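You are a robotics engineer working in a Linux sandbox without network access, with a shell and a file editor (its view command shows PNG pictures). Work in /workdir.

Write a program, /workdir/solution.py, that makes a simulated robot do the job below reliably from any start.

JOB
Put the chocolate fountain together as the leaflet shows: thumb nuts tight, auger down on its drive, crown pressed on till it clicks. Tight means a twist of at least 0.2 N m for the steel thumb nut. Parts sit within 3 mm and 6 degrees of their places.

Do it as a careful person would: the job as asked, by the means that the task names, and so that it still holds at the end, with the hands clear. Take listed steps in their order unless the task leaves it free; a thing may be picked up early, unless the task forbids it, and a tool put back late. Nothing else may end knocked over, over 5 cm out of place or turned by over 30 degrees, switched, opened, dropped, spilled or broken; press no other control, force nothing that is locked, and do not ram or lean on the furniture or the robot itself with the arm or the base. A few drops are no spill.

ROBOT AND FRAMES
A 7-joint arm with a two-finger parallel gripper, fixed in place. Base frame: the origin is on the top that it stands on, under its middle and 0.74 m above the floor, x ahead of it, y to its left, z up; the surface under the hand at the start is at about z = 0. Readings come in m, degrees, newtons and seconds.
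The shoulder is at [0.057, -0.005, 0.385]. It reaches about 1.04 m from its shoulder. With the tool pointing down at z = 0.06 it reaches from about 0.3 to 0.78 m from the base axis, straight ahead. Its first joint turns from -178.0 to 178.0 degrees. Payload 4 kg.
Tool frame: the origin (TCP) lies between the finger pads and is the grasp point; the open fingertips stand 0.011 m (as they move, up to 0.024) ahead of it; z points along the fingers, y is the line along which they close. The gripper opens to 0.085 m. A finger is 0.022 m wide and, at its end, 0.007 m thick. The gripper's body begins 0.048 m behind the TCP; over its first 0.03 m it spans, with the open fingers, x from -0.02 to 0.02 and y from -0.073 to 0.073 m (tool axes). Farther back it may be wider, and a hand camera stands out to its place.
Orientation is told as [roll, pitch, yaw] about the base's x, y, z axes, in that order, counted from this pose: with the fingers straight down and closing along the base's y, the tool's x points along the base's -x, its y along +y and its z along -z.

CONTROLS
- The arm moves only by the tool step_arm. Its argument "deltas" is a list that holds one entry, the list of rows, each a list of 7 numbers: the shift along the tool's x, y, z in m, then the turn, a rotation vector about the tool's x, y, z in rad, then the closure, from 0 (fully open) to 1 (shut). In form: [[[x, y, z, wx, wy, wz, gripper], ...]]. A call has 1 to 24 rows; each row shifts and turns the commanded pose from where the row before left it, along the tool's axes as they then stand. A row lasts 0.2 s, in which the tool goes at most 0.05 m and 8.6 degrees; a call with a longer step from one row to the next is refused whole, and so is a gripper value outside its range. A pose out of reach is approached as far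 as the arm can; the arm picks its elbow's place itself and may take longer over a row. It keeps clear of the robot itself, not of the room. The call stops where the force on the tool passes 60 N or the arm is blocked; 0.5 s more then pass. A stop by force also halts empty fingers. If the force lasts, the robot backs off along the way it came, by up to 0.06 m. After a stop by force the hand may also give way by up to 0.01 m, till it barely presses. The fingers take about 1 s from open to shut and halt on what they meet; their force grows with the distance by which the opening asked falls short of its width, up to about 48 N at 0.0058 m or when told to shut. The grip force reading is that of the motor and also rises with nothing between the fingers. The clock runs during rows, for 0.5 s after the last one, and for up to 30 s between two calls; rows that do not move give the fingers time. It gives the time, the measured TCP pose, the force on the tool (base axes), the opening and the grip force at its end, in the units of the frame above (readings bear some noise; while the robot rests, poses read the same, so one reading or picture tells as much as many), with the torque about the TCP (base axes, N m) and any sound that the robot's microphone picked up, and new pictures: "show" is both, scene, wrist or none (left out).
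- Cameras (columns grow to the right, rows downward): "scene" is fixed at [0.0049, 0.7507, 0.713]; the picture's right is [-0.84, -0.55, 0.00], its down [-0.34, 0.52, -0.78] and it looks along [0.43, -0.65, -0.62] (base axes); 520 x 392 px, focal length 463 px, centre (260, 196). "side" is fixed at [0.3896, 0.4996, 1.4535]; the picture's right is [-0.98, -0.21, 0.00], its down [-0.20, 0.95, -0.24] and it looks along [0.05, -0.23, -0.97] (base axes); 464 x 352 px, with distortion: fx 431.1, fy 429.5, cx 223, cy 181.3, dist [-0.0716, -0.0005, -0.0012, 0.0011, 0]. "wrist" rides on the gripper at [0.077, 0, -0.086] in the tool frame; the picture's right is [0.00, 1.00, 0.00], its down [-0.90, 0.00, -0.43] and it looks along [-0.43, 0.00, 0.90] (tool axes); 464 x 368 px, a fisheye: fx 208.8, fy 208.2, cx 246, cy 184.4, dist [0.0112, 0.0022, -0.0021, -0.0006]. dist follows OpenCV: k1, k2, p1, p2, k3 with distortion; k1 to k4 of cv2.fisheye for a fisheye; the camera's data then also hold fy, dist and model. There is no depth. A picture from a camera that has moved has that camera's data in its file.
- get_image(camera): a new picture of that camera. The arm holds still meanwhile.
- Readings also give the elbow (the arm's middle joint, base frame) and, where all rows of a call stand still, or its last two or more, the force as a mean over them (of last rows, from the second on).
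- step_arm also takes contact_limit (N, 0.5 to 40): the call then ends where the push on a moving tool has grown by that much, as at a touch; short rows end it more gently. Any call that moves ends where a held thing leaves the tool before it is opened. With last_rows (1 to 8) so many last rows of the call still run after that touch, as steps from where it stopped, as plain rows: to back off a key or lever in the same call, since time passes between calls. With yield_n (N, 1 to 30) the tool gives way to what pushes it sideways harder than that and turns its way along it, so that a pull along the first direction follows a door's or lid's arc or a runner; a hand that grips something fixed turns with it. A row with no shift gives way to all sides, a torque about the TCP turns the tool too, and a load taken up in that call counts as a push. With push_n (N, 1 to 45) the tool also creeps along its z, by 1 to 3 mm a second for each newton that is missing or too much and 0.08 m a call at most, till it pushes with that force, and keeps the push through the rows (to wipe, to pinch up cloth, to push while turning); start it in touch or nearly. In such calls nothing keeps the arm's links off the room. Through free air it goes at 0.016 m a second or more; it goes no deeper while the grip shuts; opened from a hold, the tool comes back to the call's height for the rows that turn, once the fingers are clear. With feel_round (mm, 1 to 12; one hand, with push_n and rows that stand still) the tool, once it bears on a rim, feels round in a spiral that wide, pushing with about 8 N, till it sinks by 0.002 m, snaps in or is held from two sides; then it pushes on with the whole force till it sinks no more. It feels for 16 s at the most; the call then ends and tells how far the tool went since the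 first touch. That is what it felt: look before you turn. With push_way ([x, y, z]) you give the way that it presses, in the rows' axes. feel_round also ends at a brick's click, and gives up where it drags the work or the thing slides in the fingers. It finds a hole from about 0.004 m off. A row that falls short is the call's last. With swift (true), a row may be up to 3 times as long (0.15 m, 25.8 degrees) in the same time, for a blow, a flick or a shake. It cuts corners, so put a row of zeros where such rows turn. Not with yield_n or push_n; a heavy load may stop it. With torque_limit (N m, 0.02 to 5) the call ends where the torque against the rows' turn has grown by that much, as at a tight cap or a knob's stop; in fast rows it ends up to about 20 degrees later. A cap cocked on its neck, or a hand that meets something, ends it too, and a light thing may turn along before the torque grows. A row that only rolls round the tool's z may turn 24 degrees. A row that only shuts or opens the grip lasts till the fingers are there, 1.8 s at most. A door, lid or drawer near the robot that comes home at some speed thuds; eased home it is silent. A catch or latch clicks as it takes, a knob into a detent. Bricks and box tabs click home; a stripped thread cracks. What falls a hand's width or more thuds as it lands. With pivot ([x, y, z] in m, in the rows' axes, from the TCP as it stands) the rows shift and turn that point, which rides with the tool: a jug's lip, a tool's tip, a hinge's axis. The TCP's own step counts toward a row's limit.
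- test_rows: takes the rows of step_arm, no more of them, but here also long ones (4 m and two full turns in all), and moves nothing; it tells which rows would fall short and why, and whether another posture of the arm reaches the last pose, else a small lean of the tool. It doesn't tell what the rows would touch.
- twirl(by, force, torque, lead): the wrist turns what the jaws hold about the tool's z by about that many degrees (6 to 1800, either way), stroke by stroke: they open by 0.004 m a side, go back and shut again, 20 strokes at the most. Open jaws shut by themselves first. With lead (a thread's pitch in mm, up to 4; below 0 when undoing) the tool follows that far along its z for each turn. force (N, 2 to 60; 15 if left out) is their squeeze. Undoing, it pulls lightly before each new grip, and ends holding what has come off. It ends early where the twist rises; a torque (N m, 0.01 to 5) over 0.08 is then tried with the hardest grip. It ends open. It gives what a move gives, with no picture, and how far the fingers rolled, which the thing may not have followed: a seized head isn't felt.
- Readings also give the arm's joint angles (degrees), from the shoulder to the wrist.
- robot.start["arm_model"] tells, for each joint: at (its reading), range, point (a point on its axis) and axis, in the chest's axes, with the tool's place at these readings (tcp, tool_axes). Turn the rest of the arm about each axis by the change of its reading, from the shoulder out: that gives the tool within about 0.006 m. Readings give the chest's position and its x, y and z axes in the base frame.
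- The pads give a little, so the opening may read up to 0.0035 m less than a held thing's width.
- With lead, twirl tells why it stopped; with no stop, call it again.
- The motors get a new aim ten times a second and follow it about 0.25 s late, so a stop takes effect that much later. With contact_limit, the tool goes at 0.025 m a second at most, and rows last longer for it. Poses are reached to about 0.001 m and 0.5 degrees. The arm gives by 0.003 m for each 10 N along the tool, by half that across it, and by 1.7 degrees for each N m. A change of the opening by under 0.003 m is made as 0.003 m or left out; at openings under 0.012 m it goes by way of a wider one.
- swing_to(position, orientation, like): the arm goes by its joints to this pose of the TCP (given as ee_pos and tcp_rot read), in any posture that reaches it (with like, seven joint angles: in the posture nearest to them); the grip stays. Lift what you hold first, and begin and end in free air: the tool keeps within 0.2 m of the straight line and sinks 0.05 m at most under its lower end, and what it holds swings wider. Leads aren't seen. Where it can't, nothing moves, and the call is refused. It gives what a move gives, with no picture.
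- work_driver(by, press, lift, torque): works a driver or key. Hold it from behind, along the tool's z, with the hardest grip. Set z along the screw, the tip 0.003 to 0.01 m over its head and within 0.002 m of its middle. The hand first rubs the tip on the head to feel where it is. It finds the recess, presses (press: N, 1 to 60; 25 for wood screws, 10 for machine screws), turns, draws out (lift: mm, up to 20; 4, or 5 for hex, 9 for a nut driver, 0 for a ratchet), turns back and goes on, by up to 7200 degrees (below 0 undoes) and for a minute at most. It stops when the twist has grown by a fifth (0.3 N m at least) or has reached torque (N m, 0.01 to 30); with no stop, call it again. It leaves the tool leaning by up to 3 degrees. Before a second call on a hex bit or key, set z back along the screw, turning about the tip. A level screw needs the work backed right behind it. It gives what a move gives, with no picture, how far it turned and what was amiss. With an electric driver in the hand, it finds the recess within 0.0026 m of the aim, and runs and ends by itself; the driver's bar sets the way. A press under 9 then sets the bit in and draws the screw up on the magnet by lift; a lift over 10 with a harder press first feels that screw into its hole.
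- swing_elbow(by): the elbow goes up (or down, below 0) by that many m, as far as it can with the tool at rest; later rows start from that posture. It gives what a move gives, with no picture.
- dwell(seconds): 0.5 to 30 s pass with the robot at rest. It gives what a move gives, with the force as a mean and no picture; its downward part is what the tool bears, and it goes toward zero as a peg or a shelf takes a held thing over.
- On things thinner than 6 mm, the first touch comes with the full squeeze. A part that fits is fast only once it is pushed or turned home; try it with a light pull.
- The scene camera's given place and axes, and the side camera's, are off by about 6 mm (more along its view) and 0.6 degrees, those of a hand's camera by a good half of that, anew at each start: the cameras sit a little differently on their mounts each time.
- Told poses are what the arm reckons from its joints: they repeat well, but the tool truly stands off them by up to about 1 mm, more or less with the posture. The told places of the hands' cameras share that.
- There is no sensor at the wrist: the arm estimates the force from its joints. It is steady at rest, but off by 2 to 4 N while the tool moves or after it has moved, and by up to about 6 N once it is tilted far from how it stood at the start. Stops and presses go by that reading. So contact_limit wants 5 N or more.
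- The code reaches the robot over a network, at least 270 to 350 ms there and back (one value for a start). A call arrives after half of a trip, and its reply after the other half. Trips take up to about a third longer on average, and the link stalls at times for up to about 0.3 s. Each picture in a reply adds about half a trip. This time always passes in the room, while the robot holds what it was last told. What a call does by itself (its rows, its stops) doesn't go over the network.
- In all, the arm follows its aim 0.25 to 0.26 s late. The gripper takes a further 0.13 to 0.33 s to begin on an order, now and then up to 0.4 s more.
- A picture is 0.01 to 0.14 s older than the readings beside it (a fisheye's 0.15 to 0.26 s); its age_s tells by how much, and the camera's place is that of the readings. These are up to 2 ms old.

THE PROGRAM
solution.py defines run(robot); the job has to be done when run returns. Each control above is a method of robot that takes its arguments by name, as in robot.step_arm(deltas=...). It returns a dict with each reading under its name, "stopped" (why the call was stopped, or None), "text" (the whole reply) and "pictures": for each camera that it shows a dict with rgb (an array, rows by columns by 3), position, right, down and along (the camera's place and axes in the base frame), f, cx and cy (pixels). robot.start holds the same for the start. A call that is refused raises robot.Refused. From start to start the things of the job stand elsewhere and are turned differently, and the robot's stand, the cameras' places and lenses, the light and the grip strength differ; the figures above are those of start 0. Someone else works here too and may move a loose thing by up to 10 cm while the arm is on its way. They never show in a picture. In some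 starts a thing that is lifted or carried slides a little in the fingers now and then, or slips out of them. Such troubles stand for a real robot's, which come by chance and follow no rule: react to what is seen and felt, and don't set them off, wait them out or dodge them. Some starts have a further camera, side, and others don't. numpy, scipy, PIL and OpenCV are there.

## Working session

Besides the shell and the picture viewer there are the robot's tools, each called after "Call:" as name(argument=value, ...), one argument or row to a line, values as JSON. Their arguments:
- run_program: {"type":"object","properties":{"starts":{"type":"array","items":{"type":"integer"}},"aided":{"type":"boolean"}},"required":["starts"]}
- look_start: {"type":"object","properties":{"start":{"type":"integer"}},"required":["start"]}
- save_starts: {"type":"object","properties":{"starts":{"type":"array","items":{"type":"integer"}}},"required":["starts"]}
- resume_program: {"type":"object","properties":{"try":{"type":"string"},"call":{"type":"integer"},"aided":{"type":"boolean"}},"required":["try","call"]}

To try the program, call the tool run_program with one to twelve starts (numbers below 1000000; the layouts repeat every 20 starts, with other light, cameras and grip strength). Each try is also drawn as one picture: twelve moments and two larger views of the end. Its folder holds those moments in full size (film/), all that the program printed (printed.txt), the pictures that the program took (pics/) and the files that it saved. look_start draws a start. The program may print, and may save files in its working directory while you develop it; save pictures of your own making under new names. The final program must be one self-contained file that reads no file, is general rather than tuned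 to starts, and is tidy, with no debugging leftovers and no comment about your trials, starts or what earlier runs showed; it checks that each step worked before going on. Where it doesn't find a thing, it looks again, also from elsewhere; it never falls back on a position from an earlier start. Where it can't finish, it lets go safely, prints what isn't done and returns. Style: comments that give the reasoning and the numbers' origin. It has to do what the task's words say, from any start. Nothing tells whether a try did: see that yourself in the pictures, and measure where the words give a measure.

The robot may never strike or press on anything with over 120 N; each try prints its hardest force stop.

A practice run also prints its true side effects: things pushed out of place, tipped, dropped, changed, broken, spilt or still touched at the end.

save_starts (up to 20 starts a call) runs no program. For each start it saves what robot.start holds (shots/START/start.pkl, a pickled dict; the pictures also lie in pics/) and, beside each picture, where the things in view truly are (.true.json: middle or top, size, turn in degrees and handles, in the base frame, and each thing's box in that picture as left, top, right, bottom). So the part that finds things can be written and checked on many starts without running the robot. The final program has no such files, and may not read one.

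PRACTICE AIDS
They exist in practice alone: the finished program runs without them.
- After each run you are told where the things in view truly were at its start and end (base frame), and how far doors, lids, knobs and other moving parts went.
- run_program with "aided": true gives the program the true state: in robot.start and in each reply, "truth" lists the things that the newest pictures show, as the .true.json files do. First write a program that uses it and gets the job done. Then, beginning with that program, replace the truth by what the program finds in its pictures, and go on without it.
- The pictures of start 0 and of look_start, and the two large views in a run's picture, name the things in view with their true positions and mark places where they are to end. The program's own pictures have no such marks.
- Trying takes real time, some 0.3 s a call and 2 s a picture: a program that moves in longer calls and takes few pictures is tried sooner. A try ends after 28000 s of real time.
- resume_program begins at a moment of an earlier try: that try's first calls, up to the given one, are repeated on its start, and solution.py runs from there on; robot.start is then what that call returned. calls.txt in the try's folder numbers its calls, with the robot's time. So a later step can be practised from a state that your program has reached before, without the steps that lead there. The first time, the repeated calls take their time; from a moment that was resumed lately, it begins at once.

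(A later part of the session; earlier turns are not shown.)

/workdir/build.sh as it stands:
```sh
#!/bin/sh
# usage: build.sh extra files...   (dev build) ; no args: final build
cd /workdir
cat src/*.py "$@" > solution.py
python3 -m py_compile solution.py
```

```bash
cd /workdir && cat src/f_bench.py
```

```text
# ---------------------------------------------------------------------------- finding things

def view_pose(target, distance, side, lean):
    """The hand's pose that has the target in the picture's upper half, clear of the fingers."""
    axes = hand_axes(side, lean)
    sight = axes @ rot_y(-17.5) @ UP        # 8 degrees above the camera's axis
    return target - distance * sight - axes @ CAMERA_IN_HAND, axes


class Bench:
    """Where the things are, as far as the hand camera has told."""

    def __init__(self, arm):
        self.arm, self.room = arm, arm.room
        self.mount = np.zeros(6)
        self.things = {}
        self.board = None
        self.high_views = []
        self.first = {}         # the things as the survey found them
        self.doubtful = []      # places where a fallen part has been thought to lie

    def look(self):
        picture = self.arm.robot.get_image(camera='wrist')['pictures']['wrist']
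        return View(picture, self.arm, self.mount)

    def look_at(self, target, distance, turn=0, lean=-10, aside=0.0, unlike=None):
        """A picture of a place, as near to the wanted viewpoint as the arm gets.

        turn: where the camera is to be, counted from the robot's side of the target.
        aside: how far the target is to lie off the picture's middle.
        unlike: a view that this one should not repeat.
        """
        options, hand = [], self.arm.balls()
        for more, swerve, tip in itertools.product(
                (0, 0.04, 0.1, 0.18), (0, 20, -20, 45, -45, 90, -90), (0, -12, 12, -25, 25)):
            side = bearing(-target) + turn + swerve
            pose = view_pose(target + aside * heading(side + 90), distance + more, side, lean + tip)
            cost = 1500 * more + 3 * abs(swerve) + 2 * abs(tip)
            if unlike and apart(pose[0] + pose[1] @ CAMERA_IN_HAND, unlike.origin) < distance / 2:
                cost += 500
            if self.room.clearance(placed(hand, *pose)) > 0.026:
                options.append((cost, [pose], None))
        self.arm.go_to_best(options)
        return self.look()

    def look_aside(self):
        """A picture from 5 cm to the side, and as much higher as the hand needs to get there."""
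        (p, axes), hand = self.arm.aim, self.arm.balls()
        poses = [(p + rise * UP + aside * axes[:, 1], axes)
                 for rise in (0.03, 0.06, 0.1, 0.15) for aside in (0.05, -0.05)]
        self.arm.go_to_best([(50 * rank, [pose], None) for rank, pose in enumerate(poses)
                             if self.room.clearance(placed(hand, *pose)) > 0.026])
        return self.look()

    def note(self, name, pose):
        self.things[name] = pose
        x, y, z = pose.foot
        if tilt_of(pose) < 8:
            rings = [(x, y, inner, outer, z + bottom, z + top)
                     for inner, outer, bottom, top in SHAPES[kind(name)].body]
            rings += [(*(pose.foot + s * pose.axes[:, 0])[:2], 0, 0.015, z, z + 0.003)
                      for s in (-0.055, -0.032, 0.032, 0.055) if name == 'column']
        else:
            rings = [(x, y, 0, r, z - r, z + r)
                     for x, y, z, r in placed(body_balls(name), pose.foot, pose.axes)]
        self.room.rings[name] = rings

    def forget(self, name):
        self.things.pop(name, None)
        self.room.rings.pop(name, None)

    def note_board(self, view):
        self.board = green_board(view) or self.board
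        if self.board:
            self.room.blocks['board'] = block(*self.board, BOARD_TOP)

    def on_board(self, xy):
        middle, axes, half = self.board
        return (np.abs((xy[..., :2] - middle[:2]) @ axes[:2, :2]) < half).all(axis=-1)

    def ground(self, name, xy):
        """Height of the ground under a part at level places; nan where it cannot be."""
        z = np.where(self.on_board(xy), BOARD_TOP, TRAY_TOP if name in TIERS else 0)
        radius = SHAPES[kind(name)].radius
        z[(xy @ PLATE[:4, :2].T - PLATE[:4, 3]).max(axis=-1) < 0.7 * radius] = np.nan
        for other, pose in self.things.items():
            off = np.linalg.norm(xy - middle_of(other, pose)[:2], axis=-1)
            if other != name:
                z[off < SHAPES[kind(other)].radius + 0.7 * radius] = np.nan
            if other == 'bowl' and kind(name) in ('seal', 'nut') and self.first:
                z[(off > 0.03) & (off < 0.08)] = BOWL_FLOOR         # where one may have dropped
        return z

    def footings(self, name, tilt):
        """How far below the ground under its middle a part may have its lowest point."""
        if name == 'auger' and not tilt:            # it is kept in a hole in the board
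            return (0.016, 0) if self.first else (0.016,)
        # What leans may have its lower end on the table, beside the board.
        return (0, BOARD_TOP) if leans(name, tilt) else (0,)

    def sightings(self, name, views, centre, reach, tilt):
        """The poses at about a tilt, round a place, in which a thing fits the pictures best."""
        shape = SHAPES['lying column' if name == 'column' and tilt else kind(name)]
        any_turn = name == 'column' and not tilt
        guesses = [guess for drop in self.footings(name, tilt)
                   for guess in search(views, SHAPES['tube'] if any_turn else shape, centre, reach,
                                       lambda xy: self.ground(name, xy) - drop, tilt)]
        guesses = [guess for guess in guesses if guess.foot[2] > shape.foot_height(tilt) - 0.001]
        guesses.sort(key=lambda pose: -pose.score)
        for guess in guesses[:3 if leans(name, tilt) else 16 if tilt % 180 else 8]:
            axes = best_turn(views, shape, guess.foot) if any_turn else guess.axes
            pose = fit(views, shape, guess.foot, axes, leeway(name, guess, 2.5))
            if right_colour(name, views, pose):
                # A pose that is free to turn every way finds more edges by chance.
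                yield pose._replace(score=pose.score * (0.87 if leans(name, tilt) else 1))

    def best_sighting(self, name, views, centre, reach, tilts=(0,)):
        """The pose of a thing round a place, or None if it is not there."""
        found = [pose for tilt in tilts
                 for pose in self.sightings(name, views, centre, reach, tilt)]
        DBG('find',name,[(int(tilt_of(p)),int(bearing(p.axes[:,2])),round(p.score,2)) for p in sorted(found,key=lambda p:-p.score)[:12:2]])
        return max((pose for pose in found if pose.score > sure(name, pose)),
                   key=lambda pose: pose.score, default=None)

    def find(self, name, views, centre, reach):
        """Look for a standing thing round a place and note it; true if it is there."""
        if pose := self.best_sighting(name, views, centre, reach):
            self.note(name, pose)
        return bool(pose)

    def calibrate(self, views, names, spread):
        """Find the camera's mount and the joints' offsets from small parts seen from many sides."""
        sightings = []
        marks = np.array([self.things[name].foot + 0.012 * UP for name in names])
        for view, (index, name) in itertools.product(views, enumerate(names)):
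            pose = fit([view], SHAPES[kind(name)], self.things[name].foot, UPRIGHT,
                       (spread, spread, 0, 0, 0, 0))
            if pose.score > SURE[kind(name)]:
                sightings.append((view, index, view.pixels(pose.foot + 0.012 * UP)))

        # The mount is told to be good to 4 mm and 0.35 degrees, and the tool to 1 mm, which
        # makes some 0.05 degrees a joint.  The parts may be anywhere.
        likely = np.repeat([0.004, np.radians(0.35), 0.05, 0.05], [3, 3, 7, 2 * len(marks)])

        def misses(x):
            for view in views:
                view.correct(x[:6], x[6:13])
            moved = marks + np.c_[x[13:].reshape(-1, 2), np.zeros(len(marks))]
            pixels = np.ravel([view.pixels(moved[index]) - uv for view, index, uv in sightings])
            return np.r_[pixels / 0.25, x / likely]         # sightings scatter by 0.25 pixels

        start = np.r_[self.mount, self.arm.offsets, np.zeros(2 * len(marks))]
        x = least_squares(misses, start, loss='soft_l1', x_scale=likely).x
        misses(x)
        self.mount = x[:6]
        self.arm.set_offsets(x[6:13])
        for name, shift in zip(names, x[13:].reshape(-1, 2)):
            self.note(name, self.things[name]._replace(foot=self.things[name].foot + at(shift, 0)))

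    def note_leaflet(self, points):
        """Mark whatever stands high and is none of the fountain's parts: that is the leaflet."""
        points = points[(points[:, 2] > 0.04) & (points[:, 2] < 0.32) & ~self.on_board(points)
                        & (np.hypot(points[:, 0], points[:, 1]) > 0.22)]
        for name, pose in self.things.items():
            off = np.linalg.norm(points[:, :2] - pose.foot[:2], axis=1)
            points = points[off > SHAPES[kind(name)].radius + 0.04]
        company = (np.linalg.norm(points[:, None] - points, axis=2) < 0.04).sum(axis=1)
        posts = {tuple(p[:2] // 0.03): p for p in sorted(points[company > 4], key=lambda p: p[2])}
        self.room.rings['leaflet'] = [(x, y, 0, 0.03, 0, z + 0.02) for x, y, z in posts.values()]

    def survey(self):
        """Find everything from above, where the hand cannot meet anything."""
        arm = self.arm
        self.room.blocks['unknown'] = np.array([[*UP, TALLEST]])
        arm.shift(max(0.42 - arm.p[2], 0.01) * UP)
        # The stand may face the table or look along it to the right: either way, half left is free.
        views = []
        for direction in (45, 20, 70):
            views.append(self.look_at(0.5 * heading(direction), 0.6, lean=-5))
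            self.note_board(views[-1])
            if self.board and self.find('bowl', views[-1:], self.board[0], 0.6):
                break
        else:
            raise Trouble('the base and the board of parts are not in sight')
        views.append(self.look_at(self.board[0], 0.42))
        self.note_board(views[-1])
        middle, bowl = self.board[0], self.things['bowl'].foot
        marks = [name for name in ('seal', 'sleeve 1', 'sleeve 2')
                 if self.find(name, views[-1:], middle, 0.22)]
        views.append(self.look_at(middle, 0.42, turn=-100))
        # The tiers and the leaflet lie beyond the base: two pairs of pictures look that way.
        back, beyond = heading(bearing(middle - bowl)), []
        for ahead, lean in ((0.2, 0), (0.45, 20)):
            target = bowl - ahead * back
            beyond.append(self.look_at(target, 0.62, wrap(bearing(back) - bearing(-target)), lean))
            arm.shift(0.035 * back)
            beyond.append(self.look())
        self.calibrate(views + beyond[:2], marks, 4)
        for name in SMALL_PARTS:
            if name not in self.things:
                self.find(name, views[-2:], middle, 0.22)
        for name in TIERS:
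            self.find(name, beyond[::2], bowl - 0.3 * back, 0.33)
        points = np.vstack([printed_points(*beyond[:2]), printed_points(*beyond[2:])])
        self.note_leaflet(points)
        # The things lie in a row along the wall that is behind the robot, 0.21 from its middle.
        row = np.mean([self.things[name].foot for name in ('bowl', *TIERS) if name in self.things], 0)
        inward = heading(bearing(row - middle) + 90)
        self.room.blocks['wall'] = np.array([[*inward * np.sign(inward @ middle), -0.16]])
        del self.room.blocks['unknown']
        # The tallest first: while the hand keeps above that one, it is above the others too.
        for name in sorted(SMALL_PARTS + TIERS, key=lambda name: -SHAPES[kind(name)].height):
            if name not in self.things:
                self.find_again(name, bowl - 0.3 * back if name in TIERS else middle)
                self.note_leaflet(points)
        self.high_views, self.first = views, dict(self.things)

    def look_closely(self):
        """Calibrate the camera from near by."""
        names = [name for name, pose in self.things.items()
                 if kind(name) in ('seal', 'sleeve', 'nut') and stands(pose)]
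        middle = np.mean([self.things[name].foot for name in names], axis=0) + 0.012 * UP
        # Opposite sides tell the camera's sideways offset; shifts tell its distance and roll.
        views = [self.look_at(middle, 0.21, turn, lean, aside) for turn, lean, aside in
                 ((-80, 10, 0.09), (-80, 10, -0.09), (80, -15, -0.09), (80, -15, 0.09))]
        self.calibrate(self.high_views + views, names, 2)

    def measure_base(self, shown):
        """Measure the base from opposite sides, so that errors of the camera's mount cancel.

        shown: what tells its turn, the bare 'studs' or the 'column'; None if that is hidden.
        """
        shape = SHAPES['bowl']
        for _ in range(2):
            old = self.things['bowl']
            views = [self.look_at(at(old.foot, 0.075), 0.2 if shown == 'studs' else 0.3, turn, -17)
                     for turn in (70, -70)]
            guesses = [old] + search(views, shape, old.foot, 0.03, lambda xy: 0, 0)[:4]
            seen = [max((fit([view], shape, guess.foot, UPRIGHT, (2, 2, 0, 0, 0, 0))
                         for guess in guesses), key=lambda pose: pose.score) for view in views]
            DBG('base views',fm(1000*(seen[0].foot-seen[1].foot)[:2]),'%.2f %.2f'%(seen[0].score,seen[1].score))
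            # The two differ by up to 4 mm; farther apart, the worse one is a false match.
            best = max(seen, key=lambda pose: pose.score)
            foot = np.mean([pose.foot for pose in seen if apart(pose.foot, best.foot) < 0.006], 0)
            if best.score > SURE['bowl']:
                break
            self.find_again('bowl', old.foot)
        else:
            raise Trouble('the base cannot be measured')
        turn = 0
        if shown:
            shape, place = SHAPES[shown], at(foot, 0 if shown == 'studs' else 0.072)
            axes = fit(views, shape, place, best_turn(views, shape, place),
                       (0.3, 0.3, 0, 0, 0, 2)).axes
            turn = wrap(bearing(axes[:, 0]) - bearing(old.axes[:, 0]), 180)     # studs keep order
        DBG('base moved',fm(1000*(foot-old.foot)[:2]),'turn %.1f'%turn,'at',fm(1000*foot[:2]),'%.1f'%bearing((rot_z(turn) @ old.axes)[:,0]))
        self.note('bowl', Pose(foot, rot_z(turn) @ old.axes, best.score))

    def still_there(self, name, view):
        """Measure a resting part afresh in a close picture; false if it is not as it was noted."""
        old, shape = self.things[name], SHAPES[kind(name)]
        pose = fit([view], shape, old.foot, old.axes, leeway(name, old, 3))
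        DBG('there',name,fm(1000*(pose.foot-old.foot)),'%.2f'%pose.score)
        if pose.score < 0.7 * sure(name, pose):
            return False
        if kind(name) == 'nut' and stands(old):
            # From afar it looks the same upside down; from near, that scores 0.65 of the truth.
            other = fit([view], shape, old.foot + shape.height * UP, old.axes @ rot_y(180),
                        leeway(name, old, 3))
            DBG('ends',name,'%.2f %.2f'%(pose.score,other.score))
            if other.score > 0.85 * pose.score:
                return False
        self.note(name, pose)
        return True

    def likely_spots(self, name, views, near, reach):
        """Where a part may be, by pictures from afar: where its shape fits, and at odd spots."""
        shape = SHAPES[kind(name)]
        seen = sorted((pose for tilt in (rests(name) if shape.long else (0,))
                       for pose in self.sightings(name, views, near, reach, tilt)),
                      key=lambda pose: -pose.score)
        DBG('far',name,[(fm(1000*middle_of(name,p)),int(tilt_of(p)),round(p.score,2)) for p in seen[:3]])
        spots = [middle_of(name, pose) for pose in seen if pose.score > 0.6 * SURE[kind(name)]]
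        if not shape.long and name not in TIERS:
            grid = level_grid(near, reach + 2 * shape.radius, 0.002, 0.0)
            ground = self.ground(name, grid[..., :2])
            grid[..., 2] = np.nan_to_num(ground, nan=BOARD_TOP) + min(0.8 * shape.radius, 0.023)
            odd = odd_spots(views, grid, shape.radius)
            peaks = ((odd == maximum_filter(odd, 15)) & (odd > 0.02) & np.isfinite(ground)
                     & (np.abs(grid - near)[..., :2].max(axis=2) < reach))
            DBG('spots',[(fm(1000*s),'%.2f'%o) for s,o in zip(grid[peaks][np.argsort(-odd[peaks])[:4]],-np.sort(-odd[peaks]))])
            ahead = int(bool(seen) and seen[0].score > SURE[kind(name)])
            spots[ahead:ahead] = grid[peaks][np.argsort(-odd[peaks])[:3]]
        return [spot for index, spot in enumerate(spots)
                if all(apart(spot, other) > 0.015 for other in spots[:index])][:4]

    def identify(self, name, spot):
        """See from two sides, near by, whether a part is at a spot: its pose, or None."""
        shape = SHAPES[kind(name)]
        if name in TIERS:       # their rims show best from above, and a few degrees matter
            distance, lean, step = 0.28, -10, 5
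        else:
            distance, lean, step = max(0.16, 1.3 * shape.height), 30, 10 if shape.long else 15
        try:
            view = self.look_at(spot, distance, 45, lean)
            views = [view, self.look_at(spot, distance, -45, lean, unlike=view)]
        except Trouble:         # a spot that the hand cannot get near to is passed over
            return None
        tilts = [tilt for tilt in range(0, MOST_TILT[kind(name)] + 1, step) if leans(name, tilt)]
        reach = 0.04 if shape.long else min(shape.radius + 0.005, 0.03)
        return self.best_sighting(name, views, spot, reach, (*rests(name), *tilts))

    def candidates(self, name, near):
        """Look for a thing round a place, then farther off; yields what each look gives."""
        for distance, reach, turns in ((0.3, 0.14, (0, 70)), (0.45, 0.3, (-70, 30))):
            views = [self.look_at(at(near, 0.02), distance, turn) for turn in turns]
            for other, pose in list(self.things.items()):       # a neighbour may have been moved
                if (self.on_board(pose.foot) and stands(pose) and apart(pose.foot, near) < 0.14
                        and fit(views, SHAPES[kind(other)], pose.foot, pose.axes,
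                                leeway(other, pose, 2)).score < 0.7 * SURE[kind(other)]):
                    DBG('neighbour gone',other)
                    self.find(other, views, pose.foot, 0.12)
            if name == 'bowl':
                yield self.best_sighting(name, views, near, reach)
            else:
                for spot in self.likely_spots(name, views, near, reach):
                    yield self.identify(name, spot)

    def find_again(self, name, near):
        """Find a thing that is not as it was noted, however it stands or lies."""
        self.forget(name)
        shape, found = SHAPES[kind(name)], []
        # Till it is found, the hand keeps above wherever it may stand.
        top = TALLEST if name == 'bowl' else BOARD_TOP + shape.height
        self.room.rings[name] = [(*near[:2], 0, 0.22, 0, top)]
        for pose in filter(None, self.candidates(name, near)):
            # An edge of the board can pass for a short part on its side, so such a find ends the
            # search only with a high score, and counts less if it has come to nothing before.
            tilt = tilt_of(pose)
            plain = tilt < 20 or tilt > 177 or (shape.long and not leans(name, tilt))
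            doubts = sum(apart(middle_of(name, pose), spot) < 0.012 for spot in self.doubtful)
            found.append(pose._replace(score=pose.score + 0.1 * plain - 0.08 * doubts))
            if (plain or pose.score > 0.42) and not doubts:
                break
        if not found:
            raise Trouble(f'the {kind(name)} is not to be found')
        self.note(name, max(found, key=lambda pose: pose.score))
        if not stands(self.things[name]):
            self.doubtful.append(middle_of(name, self.things[name]))
        DBG('found',name,fm(1000*middle_of(name,self.things[name])),'tilt %.0f'%tilt_of(self.things[name]),'%.2f'%self.things[name].score)
```

```bash
cd /workdir && cat src/g_hand.py
```

```text
# ---------------------------------------------------------------------------- handling parts

# width: as the jaws read it.  hold: height of the grip above the part's foot.  depth: how far
# ahead of the TCP that point lies.  leans: of the hand, the preferred one first.  mouth: height
# in the part of the hole that has to find its mate.  play: half of what that hole forgives.
Grip = namedtuple('Grip', 'width hold depth leans mouth play')
GRIPS = {
    'seal': Grip(0.026, 0.0065, 0.0205, (0, 8, -8), 0, 0.002),
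    'column': Grip(0.038, 0.152, 0.008, (15, 22, 8, 30), 0, 0.0008),
    'nut': Grip(0.026, 0.011, 0.018, (20, 26, 32, 38, 44), 0, 0.001),
    'auger': Grip(0.012, 0.188, 0.018, (0, 10, -10, 18, -18), 0, 0.002),
    # What goes down the column is held from the side, so that the palm passes the auger's tip.
    'large': Grip(0.045, 0.040, 0.011, (-62, -66, -58), 0.0245, 0.0012),
    'middle': Grip(0.045, 0.040, 0.011, (-54, -58, -50, -62), 0.0245, 0.0012),
    'small': Grip(0.045, 0.040, 0.011, (-42, -35, -50, -58), 0.0245, 0.0012),
    'sleeve': Grip(0.0455, 0.018, 0.011, (-56, -60, -52, -45, -64), 0, 0.0012),
    'crown': Grip(0.055, 0.022, 0.010, (0, 8, -8, 16), 0, 0.0015),
}
# A long part that lies is gripped at a slant and brought upright on the way; the column is then
# held nearer to its balance.
LYING_GRIPS = {'column': GRIPS['column']._replace(hold=0.1, leans=(45, 52, 40, 60)),
               'auger': GRIPS['auger']._replace(leans=(45, -45, 35, -55, 55, -65))}
SKIRT_GRIP = GRIPS['crown']._replace(width=0.045, hold=0, depth=0.018)     # when it is upside down
ALL_SIDES = range(0, 360, 15)


def grip_pose(grip, foot, side, lean, top=UP, ground=None):
    """The hand's pose on a part whose axis points along `top`."""
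    axes, point = hand_axes(side, lean), foot + grip.hold * top
    # The pads, 0.022 wide, keep their lower corner 2 mm above the ground or the part's foot.
    corner = (fingertip(grip.width) - grip.depth) * -axes[2, 2] + 0.011 * abs(axes[2, 0])
    point[2] = max(point[2], (foot[2] if ground is None else ground) + corner + 0.002)
    return point - grip.depth * axes[:, 2], axes


class Hand:
    """Takes a part, keeps track of how it sits in the fingers, and sets it down."""

    def __init__(self, bench):
        self.bench, self.arm, self.room = bench, bench.arm, bench.room
        self.name = None        # of the held part
        self.part = None        # its Pose in the tool frame
        self.source = None      # the hand's pose where it was taken
        self.grip = None
        self.regripped = []

    def opening(self, spare):
        return min(self.grip.width + spare, WIDEST)

    def crowding(self, pose, lift, spare, skip):
        """A cost for how near the open hand comes to other things on its way down to a pose."""
        ground = 'board' if self.bench.on_board(pose[0] + 0.018 * pose[1][:, 2]) else 'table'
        hand = hand_balls(self.opening(spare))
        gap = min(self.room.clearance(placed(hand, *raised(pose, h)), (ground, *skip))
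                  for h in np.linspace(0, lift, 4))
        return 3000 * max(0, 0.012 - gap) if gap > 0.003 else np.inf

    def slanted_ways(self, name, part, lean, after):
        """The ways down onto a tilted part such that a turn from `lean` to `after` raises it."""
        tilt, top, ways = tilt_of(part), part.axes[:, 2], []
        ground = max(part.foot[2] - SHAPES[kind(name)].foot_height(tilt),
                     BOARD_TOP * self.bench.on_board(part.foot + self.grip.hold * top))
        sides = [bearing(top) + 90 + 90 * way for way in (1, -1) if way * (after - lean) >= 0]
        if tilt > 172 or (tilt < 20 and after == lean):
            sides = ALL_SIDES
        for side, (rise, cost) in itertools.product(sides, ((0, 0), (0.005, 100))):
            pose = raised(grip_pose(self.grip, part.foot, side, lean, top, ground), rise)
            ways.append((cost + self.crowding(pose, 0.06, 0.024, [name]),
                         [raised(pose, 0.06), pose], after))
        return ways

    def ways_to_take(self, name, part, lean):
        """The ways down onto a part that give the hand this lean once the part is upright."""
        if not stands(part):
            return [way for first in (lean - tilt_of(part), lean + tilt_of(part)) if abs(first) < 62
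                    for way in self.slanted_ways(name, part, first, lean)]
        across = bearing(part.axes[:, 1])
        poses = [grip_pose(self.grip, part.foot, side, lean)
                 for side in ((across, across + 180) if name == 'column' else ALL_SIDES)]
        return [(self.crowding(pose, 0.06, 0.024, [name]), [raised(pose, 0.06), pose], lean)
                for pose in poses]

    def ways_to_tip(self, name, part):
        """The ways to grip a part just to set it down better, each with the lean for that.

        The hand turns by a right angle at most, so what is upside down goes onto its side first.
        The flat seal needs less, for it drops onto its face.  A part that is long or only leans a
        little, or where the hand has no room to turn, merely gets a better place.
        """
        tilt, ways = tilt_of(part), []
        turn = min(tilt - 90 * (tilt > 105), 40 if name == 'seal' else 90)
        halves = (0,) if tilt < 20 or name in LYING_GRIPS else (turn / 2, -turn / 2, 0)
        for middle, half in itertools.product((0, -10, 15, -25, 30, -42), halves):
            if -60 < middle - abs(half) and middle + abs(half) < 50:
                ways += [(cost + 400 * (not half), *way) for cost, *way
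                         in self.slanted_ways(name, part, middle - half, middle + half)]
        return ways

    def tip(self, lean):
        """Set the held part down at this lean, on a near and free place, ready to be taken."""
        arm, name, shape, ways = self.arm, self.name, SHAPES[kind(self.name)], []

        def room_for(balls):
            return self.room.clearance(balls, ('board', 'table'))

        def merit(place):
            free = room_for(np.array([[*place, shape.radius]]))
            return min(free, 0.05) - 0.05 * apart(place, arm.p)

        # Where parts stood at first, the ground is known to be level.
        places = [self.bench.first[other].foot for other in (TIERS if name in TIERS else SMALL_PARTS)
                  if stands(self.bench.first[other]) and other != 'auger']
        for place, side in itertools.product(sorted(places, key=merit)[-3:], ALL_SIDES):
            axes = hand_axes(side, lean)
            part = Pose(place, axes @ self.part.axes, 1)
            part = part._replace(foot=place - at(part.axes[:, 2], 0) * shape.height / 2
                                 + shape.foot_height(tilt_of(part)) * UP)
            pose = (part.foot - axes @ self.part.foot, axes)
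            if room_for(placed(arm.load, *pose)) < 0:
                continue
            cost = self.crowding(pose, 0.06, 0.016, []) - 3000 * merit(place)
            if 60 < tilt_of(part) < 135:        # on its side, it must suit the next grip
                then = next(arm.ranked(self.ways_to_take(name, part, 45) if shape.long
                                       else self.ways_to_tip(name, part), arm.q), None)
                cost += then.cost if then else np.inf
            ways.append((cost, [raised(pose, 0.06), pose], None))
        arm.touch_down(arm.go_to_best(ways).poses[1])
        self.let_go()
        self.withdraw()

    def best_lean(self, name, places):
        """The lean that suits both where the part is and places(lean), where it is to go.

        None if the part cannot be taken so as it is.
        """
        arm, part, costs = self.arm, self.bench.things[name], {}
        for rank, lean in enumerate(self.grip.leans):
            if costs and min(costs.values()) < 25 * rank + 60:
                break
            pick = next(arm.ranked(self.ways_to_take(name, part, lean), arm.q), None)
            if place := next(arm.ranked(places(lean), pick.q if pick else arm.q), None):
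                costs[lean] = (pick.cost if pick else np.inf) + place.cost + 25 * rank
        if not costs:
            raise Trouble('its place is out of reach')
        return min(costs, key=costs.get) if min(costs.values()) < np.inf else None

    def come_to(self, name, ways):
        """Bring the open jaws round a part.  Returns the way taken, or None if the part is not
        as it was noted."""
        arm, bench = self.arm, self.bench
        old = bench.things[name]
        arm.jaws(self.opening(0.024))
        way = arm.go_to_best(ways)
        if bench.still_there(name, bench.look()):
            new, (p, axes) = bench.things[name], way.poses[1]
            turn = rot_z(bearing(new.axes[:, 0]) - bearing(old.axes[:, 0]))
            pose = (new.foot + turn @ (p - old.foot), turn @ axes)
            arm.move(raised(pose, 0.04))
            # It is seen once more, unless it has fallen and may lie hidden from here.
            if not arm.move(pose, step=0.005, contact_limit=10) and (
                    bench.still_there(name, bench.look()) or not stands(old)
            ) and np.linalg.norm(bench.things[name].foot - new.foot) < 0.005:
                return way
            arm.move(raised(pose, 0.06))
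        print(f'{name}: not as it was, looking again')
        bench.find_again(name, middle_of(name, old))
        return None

    def lift(self, name):
        """Shut the jaws on a part, note how it sits in them, and lift it."""
        arm, bench = self.arm, self.bench
        self.source = arm.aim
        arm.jaws(max(self.grip.width - 0.012, 0))       # far enough under its width for full force
        if abs(arm.gap - self.grip.width) > 0.004:
            raise Trouble(f'the jaws closed to {1000 * arm.gap:.0f} mm')
        # The jaws have centred it.  It still rests, so one picture tells its place exactly.
        part, across = bench.things[name], arm.axes[:, 1]
        held = part.foot + part.axes[:, 2] * (part.axes[:, 2] @ (arm.p - part.foot))
        spin = 0 if name == 'column' else wrap(bearing(across @ part.axes), 180)
        bench.forget(name)
        self.name = name
        self.hold(fit([bench.look()], SHAPES[kind(name)],
                      part.foot - across * (across @ (held - arm.p)), part.axes @ rot_z(spin),
                      leeway(name, part, 0.6)))
        if outside(PLATE, placed(arm.load, *arm.aim)) < 0.005:
            self.draw_out()
        if arm.move(raised(self.source, 0.06), step=0.005, contact_limit=20):
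            raise Trouble('it is caught on something')

    def draw_out(self):
        """Move the held part sideways, just above the ground, till it is clear of the plate."""
        (p, axes), balls = self.source, self.arm.balls()

        def merit(shift):
            gaps = [self.room.clearance(placed(balls, p + share * shift, axes), skip)
                    for share, skip in ((0.5, ('board', 'table', 'plate')), (1, ('board', 'table')))]
            return min(*gaps, 0.008) - 0.02 * np.linalg.norm(shift)

        shift = max((far * heading(side) for far in np.arange(0.01, 0.08, 0.01)
                     for side in ALL_SIDES), key=merit)
        self.arm.move(raised(self.source, 0.006), step=0.003)
        if self.arm.shift(shift, step=0.005, contact_limit=SLIDE):
            raise Trouble('it is caught on something')
        self.source = (p + shift, axes)
        DBG('drawn out',fm(1000*shift),'%.4f'%merit(shift))

    def take(self, name, places):
        """Pick a part up so that it can go to places(lean); returns that lean."""
        bench = self.bench
        for _ in range(9):          # a nut that lies upside down takes four rounds
            part, self.grip = bench.things[name], GRIPS[kind(name)]
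            if name in LYING_GRIPS and not stands(part):
                self.grip = LYING_GRIPS[name]
            if name == 'crown' and tilt_of(part) > 105:
                self.grip = SKIRT_GRIP
            lean = self.best_lean(name, places) if stands(part) or name in LYING_GRIPS else None
            if lean is not None:
                if self.come_to(name, self.ways_to_take(name, part, lean)):
                    self.lift(name)
                    return lean
            elif way := self.come_to(name, self.ways_to_tip(name, part)):
                print(f'{name}: it lies badly, setting it down better')
                self.lift(name)
                self.tip(way.extra)
                bench.find_again(name, middle_of(name, bench.things[name]))
        raise Trouble('could not get hold of it')

    def hold(self, pose):
        arm = self.arm
        self.part = Pose((pose.foot - arm.p) @ arm.axes, arm.axes.T @ pose.axes, pose.score)
        arm.load = placed(body_balls(self.name), self.part.foot, self.part.axes)

    def held_pose(self):
        arm = self.arm
        return Pose(arm.p + arm.axes @ self.part.foot, arm.axes @ self.part.axes, self.part.score)

    def holds(self):
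        return bool(self.name) and abs(self.arm.gap - self.grip.width) < 0.006

    def check_hold(self, view):
        """See whether the part has slid in the fingers, and note how it sits now."""
        name, old, grip = self.name, self.held_pose(), self.grip
        if not self.holds():
            raise Lost('the jaws are empty')
        # Its own x runs from pad to pad: it can sink, and pivot about that line.  One picture
        # tells distance poorly, so a shift along the line of sight is read as sinking.
        pivot, spin = {'auger': (0.5, 0), 'nut': (0.5, 0), 'column': (1.5, 2)}.get(kind(name), (2, 0))
        new = fit([view], SHAPES[kind(name)], old.foot, old.axes, (0.5, 0.3, 3, pivot, 0.2, spin))
        if new.score < 0.7 * old.score:
            wide = fit([view], SHAPES[kind(name)], old.foot, old.axes,
                       (0.7, 3, 6, 3.5 * pivot, 0.5, spin))
            new = wide if wide.score > new.score + 0.05 else new
        holes = np.array([[side * STUD / 1000 * (name == 'column'), 0, grip.mouth]
                          for side in (1, -1)])
        shifts = new.foot - old.foot + holes @ (new.axes - old.axes).T
        sunk, aside = abs(shifts[0, 2]), np.hypot(*shifts.T[:2]).max()
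        tilt = np.degrees(np.linalg.norm(np.cross(old.axes[:, 2], new.axes[:, 2])))
        DBG('hold',name,fm(1000*shifts.mean(0)@old.axes),'%.1f'%(1000*aside),'tilt %.1f'%tilt,'s %.2f/%.2f'%(new.score,old.score))
        if new.score < 0.2:
            return
        if sunk > 0.0025 and kind(name) in ('column', 'nut') and self.regripped.count(name) < 2:
            # Their holes forgive less than such a reading may be off: they get a new grip.
            self.regripped.append(name)
            raise Trouble('it has slid in the fingers')
        if aside > grip.play or sunk > 0.003 or tilt > 5:
            self.hold(new._replace(score=old.score))

    def pose_for(self, foot, yaw=None):
        """The hand's nearest pose that has the part upright with its foot at a place."""
        axes = self.arm.aim[1]
        axes = rot_of(np.cross(axes @ self.part.axes[:, 2], UP)) @ axes
        if yaw is not None:
            axes = rot_z(wrap(yaw - bearing(axes @ self.part.axes[:, 0]), 180)) @ axes
        return foot - axes @ self.part.foot, axes

    def sink(self, place, z, step, limit, yaw=None):
        """Lower the part toward a height till it meets something; the height that it got to."""
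        self.arm.move(self.pose_for(at(place, z), yaw), step=step, contact_limit=limit)
        return self.held_pose().foot[2]

    def enter(self, place, rim, past, yaw):
        """Start the part on its mate; where it is stopped, try round about.  Returns where.

        rim: height of its foot when it meets its mate.  past: a height that shows it is on.
        """
        offsets = [np.zeros(3)] + [2 * self.grip.play * ring * heading(a + 30 * ring)
                                   for ring in (1, 2) for a in (0, 180, 60, 240, 120, 300)]
        for offset in offsets:
            self.sink(place + offset, rim + 0.008, 0.005, SLIDE, yaw)
            self.check_hold(self.bench.look())
            self.sink(place + offset, rim + 0.006, 0.005, SLIDE, yaw)
            stop = self.sink(place + offset, past - 0.004, 0.002, TOUCH, yaw)
            DBG('enter',self.name,fm(1000*offset[:2]),'stop %.1f'%(1000*stop),fm(self.arm.force))
            if stop < past:
                return place + offset
            self.arm.shift(max(rim + 0.006 - stop, 0.004) * UP, step=0.004)
        raise Trouble('it does not go onto its place')

    def set_down(self, place, early):
        """Lower the part till it bears on its place, which may be up to `early` higher."""
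        stop = self.held_pose().foot[2]
        for _ in range(4):          # rubbing on the way down can end a move as a touch does
            if stop > place[2] + early + 0.006:
                stop = self.sink(place, place[2] + early + 0.003, 0.005, SLIDE)
        for _ in range(3):
            stop = self.sink(place, place[2] - 0.010, 0.002, TOUCH)
            DBG('down',self.name,'stop %.1f'%(1000*(stop-place[2])),fm(self.arm.force))
            if stop < place[2] + early:
                break
        if not place[2] - 0.008 < stop < place[2] + early + 0.005:
            raise Trouble('it does not come to rest at the right height')

    def let_go(self):
        """Open the jaws; the part is noted where they leave it."""
        self.bench.note(self.name, self.held_pose())
        self.name, self.arm.load = None, None
        self.arm.jaws(self.opening(0.016))

    def withdraw(self):
        arm = self.arm
        back = arm.aim[0] - 0.03 * arm.aim[1][:, 2]
        with suppress(OutOfReach):      # the next way is planned from where the hand got to
            arm.move((back, arm.aim[1]), (back + 0.03 * UP, arm.aim[1]), step=0.015)

    def put_back(self):
        """Return the held part to where it was taken."""
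        self.arm.go_to_best([(0, [raised(self.source, 0.06), self.source], None)])
        self.arm.touch_down(self.source)
        self.let_go()
```

```bash
cd /workdir && cat src/h_job.py; cat dev/hook.py dev/r.py dev/r_tr.py dev/r_sab2.py dev/ed.py
```

```text
# ---------------------------------------------------------------------------- the job

# The leaflet's order.  Heights of a part's foot: in the finished fountain, where it meets the rim
# of its mate, where it is surely past that rim, and where it may rest when it is first set down.
Seat = namedtuple('Seat', 'home rim past rest')
SEATS = {
    'seal': Seat(0.060, 0.080, 0.078, 0.077),
    'column': Seat(0.072, 0.093, 0.083, 0.076),
    'nut 1': Seat(0.0755, 0.093, 0.086, 0.086),
    'nut 2': Seat(0.0755, 0.093, 0.086, 0.086),
    'auger': Seat(0.068, 0.242, 0.232, 0.081),
    'large': Seat(0.100, 0.2175, 0.208, 0.104),
    'sleeve 1': Seat(0.142, 0.242, 0.233, 0.146),
    'middle': Seat(0.143, 0.2175, 0.208, 0.147),
    'sleeve 2': Seat(0.185, 0.242, 0.233, 0.189),
    'small': Seat(0.186, 0.2175, 0.208, 0.190),
    'crown': Seat(0.232, 0.242, 0.238, 0.237),
}
AUGER_TOP = 0.268
PITCH = 0.00125
NUT_LOOSE, NUT_SHUT = 0.036, 0.018      # openings between strokes and during them


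class Job:
    def __init__(self, robot):
        self.arm = Arm(robot, Room())
        self.bench = Bench(self.arm)
        self.hand = Hand(self.bench)
        self.done = []
        self.correction = np.zeros(3)   # where the column was felt, from the base's middle

    def prepare(self):
        self.bench.survey()
        self.bench.look_closely()
        self.measure_base()

    def measure_base(self):
        bench = self.bench
        column = bench.things.get('column')
        bare = not column or apart(column.foot, bench.things['bowl'].foot) > 0.1
        bench.measure_base('studs' if bare else 'column' if 'nut 2' not in self.done else None)
        for name in self.done:
            bench.note(name, Pose(self.home(name), bench.things['bowl'].axes, 1))

    def home(self, name):
        bowl = self.bench.things['bowl']
        side = {'nut 1': 1, 'nut 2': -1}.get(name, 0)
        return at(bowl.foot + side * STUD / 1000 * bowl.axes[:, 0], SEATS[name].home)

    def sides_of_stud(self, name, lean):
        """The first and the last side of a stud from which a leaning hand clears the column."""
        outward = bearing(self.home(name) - self.bench.things['bowl'].foot)
        free = max(60, lean + 38)           # this leaves 4 mm
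        return outward + free, outward - free

    def ways_home(self, name, lean):
        """The ways in which the hand can come down with a part on its home."""
        hand, seat, home = self.hand, SEATS[name], self.home(name)
        lift = (AUGER_TOP if 'auger' in self.done else seat.rim) + 0.03 - seat.home
        if kind(name) == 'nut':
            poses = [grip_pose(hand.grip, home, side, lean)
                     for side in np.linspace(*self.sides_of_stud(name, lean), 9)]
            return [(4 * abs(index - 4), [raised(pose, lift), pose], None)
                    for index, pose in enumerate(poses)]
        across = bearing(self.bench.things['bowl'].axes[:, 1])
        poses = [grip_pose(hand.grip, home, side, lean)
                 for side in ((across, across + 180) if name == 'column' else ALL_SIDES)]
        mates = {'auger': ['column'], 'crown': ['column', 'auger']}.get(name, [])
        return [(hand.crowding(pose, lift, 0.016, [name, *mates]), [raised(pose, lift), pose], None)
                for pose in poses]

    def base_shift(self, view):
        """How the base seems to lie off its noted place from here.

        The arm's own error changes with its posture, by up to 1 mm; more is a false reading.
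        """
        bowl = self.bench.things['bowl']
        seen = fit([view], SHAPES['bowl'], bowl.foot, UPRIGHT, (1, 1, 0, 0, 0, 0))
        DBG('base',fm(1000*(seen.foot-bowl.foot)[:2]),'%.2f'%seen.score)
        if seen.score < 0.25:
            raise Trouble('the base is not where it was')
        return (seen.foot - bowl.foot) * (apart(seen.foot, bowl.foot) < 0.0012)

    def place(self, name):
        """Fetch a part, start it on its mate, lower it till it bears and let go."""
        hand, seat = self.hand, SEATS[name]
        lean = hand.take(name, lambda lean: self.ways_home(name, lean))
        self.arm.go_to_best(self.ways_home(name, lean))
        view = self.bench.look()
        hand.check_hold(view)
        in_bowl = kind(name) in ('seal', 'column', 'nut')
        aim = self.home(name) + (self.base_shift(view) if in_bowl else self.correction)
        yaw = bearing(self.bench.things['bowl'].axes[:, 0]) if name == 'column' else None
        aim = hand.enter(aim, seat.rim, seat.past, yaw)
        if not in_bowl and name != 'auger':
            self.correction = (self.correction + aim - self.home(name)) / 2
        hand.set_down(aim, seat.rest - seat.home)
        hand.let_go()
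        hand.withdraw()

    def seen_home(self, name, views, height):
        """A part's pose at about this height on its mate, or None if it does not show there."""
        shape, bowl = SHAPES['tip' if name == 'auger' else kind(name)], self.bench.things['bowl']
        pose = fit(views, shape, at(self.home(name), height), bowl.axes,
                   (1.5, 1.5, 4, 0, 0, name == 'column'))
        DBG('seen',name,fm(1000*(pose.foot-self.home(name))),'%.2f'%pose.score)
        return pose if pose.score > 0.2 else None

    def height(self, name):
        """How far above its home a part stands, by pictures from where the hand has left it."""
        bench = self.bench
        views = [bench.look(), bench.look_aside()]
        self.base_shift(views[1])       # the part is in its place only if the base still is
        pose = self.seen_home(name, views, bench.things[name].foot[2])
        if not pose:
            raise Trouble('it is not to be seen in its place')
        bench.note(name, pose)
        return pose.foot[2] - SEATS[name].home

    def press_home(self, name, opening, face, is_home):
        """Press on a part's face with the fingertips astride the shaft, harder and harder.

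        is_home is asked after each push, with the heights that have been left so far.
        """
        arm = self.arm
        end = at(self.bench.things[name].foot, SEATS[name].home + face + fingertip(opening))
        arm.jaws(opening)
        _, pose = arm.go_to_best([(0, [(end + h * UP, hand_axes(side, 0)) for h in (0.05, 0)], None)
                                  for side in ALL_SIDES]).poses
        arm.touch_down(pose)
        left = [np.inf]
        for force in (14, 20, 26, 32, 38, 45):
            arm.press(force)
            DBG('press',force,'%.1f'%(1000*(arm.p[2]-end[2])),fm(arm.force),arm.gap,arm.snapped)
            left.append(arm.p[2] - end[2])
            if pressed := is_home(left):
                break
        arm.shift(0.065 * UP, step=0.012)
        arm.aim = (arm.p, arm.axes)     # the push has taken the aim deeper than the hand
        arm.jaws(0.05)                  # out of the camera's way
        if not pressed:
            raise Trouble('it does not go home')

    def strokes(self, name):
        """The arcs round a stud along which the hand may turn its nut."""
        ways = []
        for lean, span in itertools.product(GRIPS['nut'].leans, (90, 45)):  # flats are 45 apart
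            first, last = self.sides_of_stud(name, lean)
            for index, side in enumerate(np.linspace(first, last + span, 5)):
                poses = [grip_pose(GRIPS['nut'], self.home(name), side - span * share, lean)
                         for share in (0, 0.5, 1)]
                ways.append((2.5 * (90 - span) + 1.5 * lean + 5 * abs(index - 2),
                             [raised(poses[0], 0.06), *poses], (side, span, lean)))
        return ways

    def measure_nut(self, name, views):
        """Note where a nut is on its stud, if the pictures show it well; true if they do."""
        foot = self.bench.things[name].foot
        pose = fit(views, SHAPES['nut'], foot, UPRIGHT, (1, 1, 1.5, 0, 0, 0))
        DBG('nut',fm(1000*(pose.foot-foot)),'z %.1f'%(1000*pose.foot[2]),'%.2f'%pose.score,fm(self.arm.force))
        if pose.score > 0.3:
            self.bench.note(name, pose)
        return pose.score > 0.3

    def pries_jaws(self, poses):
        """Turn the shut jaws through the poses one by one; true if the nut forces them apart.

        The torque reading is too coarse to prove a nut tight, but the jaws are not: they press
        its flats, 10 mm wide, with 38 N or more, so it takes 0.38 N m to turn them off these.
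        """
        gaps = [self.arm.gap]
        for pose in poses:
            self.arm.move(pose)
            gaps.append(self.arm.gap)
            if gaps[-1] > min(gaps) + 0.0008:       # the corners are 2 mm wider than the flats
                DBG('pried',fm(1000*np.array(gaps)))
                return True
        DBG('not pried',fm(1000*np.array(gaps)))
        return False

    def screw(self, name):
        """Turn a nut down its stud, stroke by stroke, till it is tight."""
        arm, bench, home = self.arm, self.bench, SEATS[name].home
        arm.jaws(NUT_LOOSE)
        first, span, lean = arm.go_to_best(self.strokes(name)).extra

        def hand_at(turned):
            foot = bench.things[name].foot - turned / 360 * PITCH * UP
            return grip_pose(GRIPS['nut'], foot, first - turned, lean)

        def arc(start, end):
            return [hand_at(a) for a in np.linspace(start, end, int(abs(end - start) / 8.3) + 2)[1:]]

        def turned():
            return wrap(first - bearing(np.cross(UP, arm.aim[1][:, 1])))

        if arm.move(hand_at(0), step=0.005, contact_limit=SLIDE):
            raise Trouble('the jaws do not get round it')
        back, stiff = [], False
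        for stroke in range(12 * 360 // span):          # the thread has six and a half turns
            arm.move(*back, hand_at(0), (*hand_at(0), NUT_SHUT), turn=8.5)
            if arm.gap < GRIPS['nut'].width - 0.004:
                raise Trouble('it is not on its stud')
            foot, views = bench.things[name].foot, []
            if stiff or foot[2] <= home:
                if self.pries_jaws(arc(0, span)):
                    break
                stiff = False
            else:
                # Now and then, pictures from both ends of a stroke keep the jaws on the nut.
                views = [bench.look()] if stroke % 6 == 0 else []
                stiff = arm.move(*arc(0, span), turn=8.5, torque_limit=0.4)
                if stiff: DBG('stop',stroke,'%.0f'%turned())
            if stiff or not views or not self.measure_nut(name, views + [bench.look()]):
                z = max(foot[2] - turned() / 360 * PITCH, home)
                bench.note(name, Pose(at(foot, z), UPRIGHT, 1))
            back = [(*arm.aim, NUT_LOOSE), *arc(turned(), 0)]
        else:
            raise Trouble('it does not get tight')
        arm.move((*arm.aim, NUT_LOOSE), *arc(turned(), 0), turn=8.5)
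        views = [bench.look()]
        arm.move(*arc(0, span), turn=8.5)
        self.measure_nut(name, views + [bench.look()])
        self.hand.withdraw()
        if bench.things[name].foot[2] > home + 0.003:
            raise Trouble('it is tight before it is down')

    def seat_auger(self):
        """Its socket slips onto the square drive unless the corners meet: then it is turned on."""
        arm, grip = self.arm, GRIPS['auger']
        for _ in range(4):
            if self.height('auger') < 0.004:        # on top of the drive it stands 9 mm high
                return
            foot = at(self.home('auger'), self.bench.things['auger'].foot[2])
            turns = [[grip_pose(grip, foot, side + a, 0) for a in (0, 20, 40)] for side in ALL_SIDES]
            _, *turn = arm.go_to_best([(0, [raised(t[0], 0.05), *t], None) for t in turns]).poses
            if not arm.move(turn[0], step=0.005, contact_limit=SLIDE):
                arm.move((*turn[0], 0), *turn[1:], (*turn[-1], grip.width + 0.016))
            self.hand.withdraw()
        raise Trouble('it is not down on its drive')

    def fasten(self, name):
        """Do what a part needs once it sits on its mate, and see that it is home.

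        Tiers and sleeves need nothing: they were felt to bear at the right height on the column.
        """
        if kind(name) == 'nut':
            return self.screw(name)
        if name == 'auger':
            return self.seat_auger()
        if name == 'seal':
            # A push fit on the drive.  The arm tells heights to 1 mm: where as much is left after
            # a second, harder push, the seal bears on the bowl's floor.
            self.press_home(name, 0.016, 0.008,
                            lambda left: left[-1] < 0.0005 or max(left[-2:]) < 0.0017)
        if name == 'crown':
            self.press_home(name, 0.021, 0.014, lambda left: self.arm.snapped)
        if name in ('seal', 'crown'):
            self.bench.note(name, Pose(self.home(name), UPRIGHT, 1))
        if name in ('seal', 'column', 'crown') and self.height(name) > 0.004:
            raise Trouble('it is not down in its place')

    def free_hand(self):
        """After a failed step: set down what is held, and draw the open hand back."""
        arm, hand = self.arm, self.hand
        arm.aim = (arm.p, arm.axes)
        if hand.holds():
            try:
                hand.put_back()
            except Trouble as trouble:
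                print(f'while putting it back: {trouble}')
                arm.aim = (arm.p, arm.axes)
        if hand.name:
            hand.let_go()
        else:
            arm.jaws(min(arm.gap + 0.012, WIDEST))
        hand.withdraw()

    def locate(self, name):
        """Find a part after a failed step; true if it sits on its mate."""
        bench, seat = self.bench, SEATS[name]
        if name in bench.things:
            last = middle_of(name, bench.things[name])
        else:       # the last search has failed: now it takes in the whole of the part's way
            last = (bench.first[name].foot + bench.things['bowl'].foot) / 2
        if apart(last, bench.things['bowl'].foot) < 0.1:
            home = self.home(name)
            side = bearing(home - bench.things['bowl'].foot) - bearing(-home)
            target = home + SHAPES[kind(name)].height * UP * (name == 'auger')
            views = [bench.look_at(target, 0.18, wrap(side) * (kind(name) == 'nut') + turn, 10)
                     for turn in (40, -40)]
            pose = self.seen_home(name, views, (seat.home + seat.rest) / 2)
            if pose and pose.foot[2] < seat.rest + 0.006:
                bench.note(name, pose)
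                return True
        bench.find_again(name, last)
        return False

    def fit_part(self, name):
        """Fit a part; after a failed step, see how things stand and go on from there."""
        trouble = None
        for _ in range(7):
            try:
                if trouble:
                    self.free_hand()
                # The base may have been moved, also by the tightening of the nuts.
                if not isinstance(trouble, Lost) and (trouble or name == 'auger'):
                    self.measure_base()
                if not (trouble and self.locate(name)):
                    self.arm.snapped = False
                    self.place(name)
                self.fasten(name)
                self.done.append(name)
                return
            except Trouble as new:
                print(f'{name}: {new}')
                DBG('TROUBLE',new)
                trouble = new
        raise trouble


def run(robot):
    job = Job(robot)
    try:
        job.prepare()
        for name in SEATS:
            job.fit_part(name)
    except Trouble as trouble:
        print(f'Stopped: {trouble}.  Not fitted:',
              ', '.join(name for name in SEATS if name not in job.done))
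        try:
            job.free_hand()
        except Trouble as trouble:
            print(f'The hand could not draw back: {trouble}')
    else:
        print('The fountain is put together.')
# ---- dev hook
import pickle, time
class Rec:
    def __init__(s,robot):
        s._r=robot; s.start=robot.start; s.Refused=robot.Refused; s.log=[]; s.n=0; s.tag=''; s.truth={}
        s._note('start',{},robot.start)
    def _note(s,name,kw,o):
        if o.get('truth') is not None: s.last_truth=o['truth']
        d={k:v for k,v in o.items() if k not in('pictures',)}
        d['pictures']={c:dict({k:v for k,v in p.items() if k!='rgb'},png=cv2.imencode('.png',p['rgb'])[1]) for c,p in (o.get('pictures') or {}).items()}
        with open('log.pkl','ab') as f: pickle.dump((s.n,name,kw,d,s.tag),f)
    def __getattr__(s,name):
        def call(**kw):
            o=getattr(s._r,name)(**kw); s.n+=1; s._note(name,kw,o); return o
        return call
def brief(o):
    t=[l for l in o['text'].split('\n') if not l.startswith(('chest','elbow','joint','clock','ee_pos','tcp_rot','ft_','finger','gripper','mean'))]
    return f"t{o['clock']} p{o['ee_pos']} r{o['tcp_rot']} F{o['ft_force']} M{o['ft_torque']} gap{o['finger_gap']} gf{o['gripper_force']} {' | '.join(t)[:260]}"


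def fm(a): return '['+' '.join('%.1f'%x for x in np.ravel(a))+']'
R=[None]
def DBG(*a):
    with open('dbg.txt','a') as f: print(R[0].n,*a,file=f)
_run=run; _fit=Job.fit_part
def _fit2(self,name):
    R[0].tag=name; DBG('==',name,self.arm.reply['clock']); b=self.bench
    with open('state.pkl','ab') as f: pickle.dump((R[0].n,name,{k:tuple(v) for k,v in b.things.items()},np.r_[b.mount,b.arm.offsets],b.room.rings,b.room.blocks,b.board,list(self.done),self.correction),f)
    _fit(self,name)
Job.fit_part=_fit2
def run(robot):
    R[0]=Rec(robot); _run(R[0])
import traceback
TN={'seal':'shaft seal','column':'fountain column','auger':'fountain auger','large':'large fountain tier','middle':'middle fountain tier','small':'small fountain tier','sleeve':'spacer sleeve','crown':'fountain crown','nut':'steel thumb nut'}
def truth(name,near):
    c=[t for t in R[0].last_truth if t['name']==TN[kind(name)]]
    return min(c,key=lambda t:np.linalg.norm(np.array(t['centre'])-near)) if c else None
def tstr(name,near):
    t=truth(name,near)
    return 'truth %s tilt %s z %s err %s'%(fm(1000*np.array(t['centre'])),t['tilt'],t['foot_top_z'],fm(1000*(near-t['centre']))) if t else 'truth none'
_fc=Bench.identify
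def _fc2(self,name,spot):
    t0=time.process_time(); P=_fc(self,name,spot)
    DBG('close',name,bool(P),'spot',fm(1000*spot),('tilt %.0f s %.2f'%(tilt_of(P),P.score) if P else ''),tstr(name,middle_of(name,P) if P else spot),'cpu %.0f'%(time.process_time()-t0))
    return P
Bench.identify=_fc2
# practice only (aided): let parts fall during the real job, at the lift or on the way
DROPPED=set(); RNG=[None]; P_DROP=0.3
def drop(hand,how):
    arm=hand.arm; DBG('SABOTAGE',hand.name,how,fm(1000*middle_of(hand.name,hand.held_pose())),'tilt %.0f'%tilt_of(hand.held_pose()))
    arm.load=None; arm.jaws(hand.opening(0.010)); raise Lost('dropped on purpose')
_take=Hand.take
def _take2(self,name,places):
    lean=_take(self,name,places); arm=self.arm
    if RNG[0] is None: RNG[0]=np.random.default_rng(int(1e4*np.abs(arm.robot.start['ee_pos']).sum()))
    rng=RNG[0]
    if name in DROPPED or rng.random()>P_DROP: DROPPED.add(name); return lean
    DROPPED.add(name)
    if rng.random()<.35: arm.shift(-rng.uniform(0,.04)*UP); drop(self,'lift')
    share=rng.uniform(.05,.6); swing=arm.swing
    def part_way(q,pose=None):
        arm.swing=swing; swing(arm.q+share*(q-arm.q)); drop(self,'carry %.2f'%share)
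    arm.swing=part_way
    return lean
Hand.take=_take2
class Stop(Exception): pass
_fh=Job.free_hand; NT={}
def _fh2(self):
    NT[R[0].tag]=NT.get(R[0].tag,0)+1
    if NT[R[0].tag]==5: raise Stop('too many troubles')
    _fh(self)
Job.free_hand=_fh2
_run2=run
def run(robot):
    try: _run2(robot)
    except Stop as e: print('END',e)
def sub(f,a,b):
    f='/workdir/src/'+f; s=open(f).read(); assert s.count(a)==1,(f,a,s.count(a)); open(f,'w').write(s.replace(a,b))
def cut(f,a,b,new):
    f='/workdir/src/'+f; s=open(f).read(); i=s.index(a); j=s.index(b,i) if b else len(s); open(f,'w').write(s[:i]+new+s[j:])
```

```bash
cd /workdir && ./build.sh dev/hook.py dev/r.py && cp -r src src_v6
```

```text
(no output)
```

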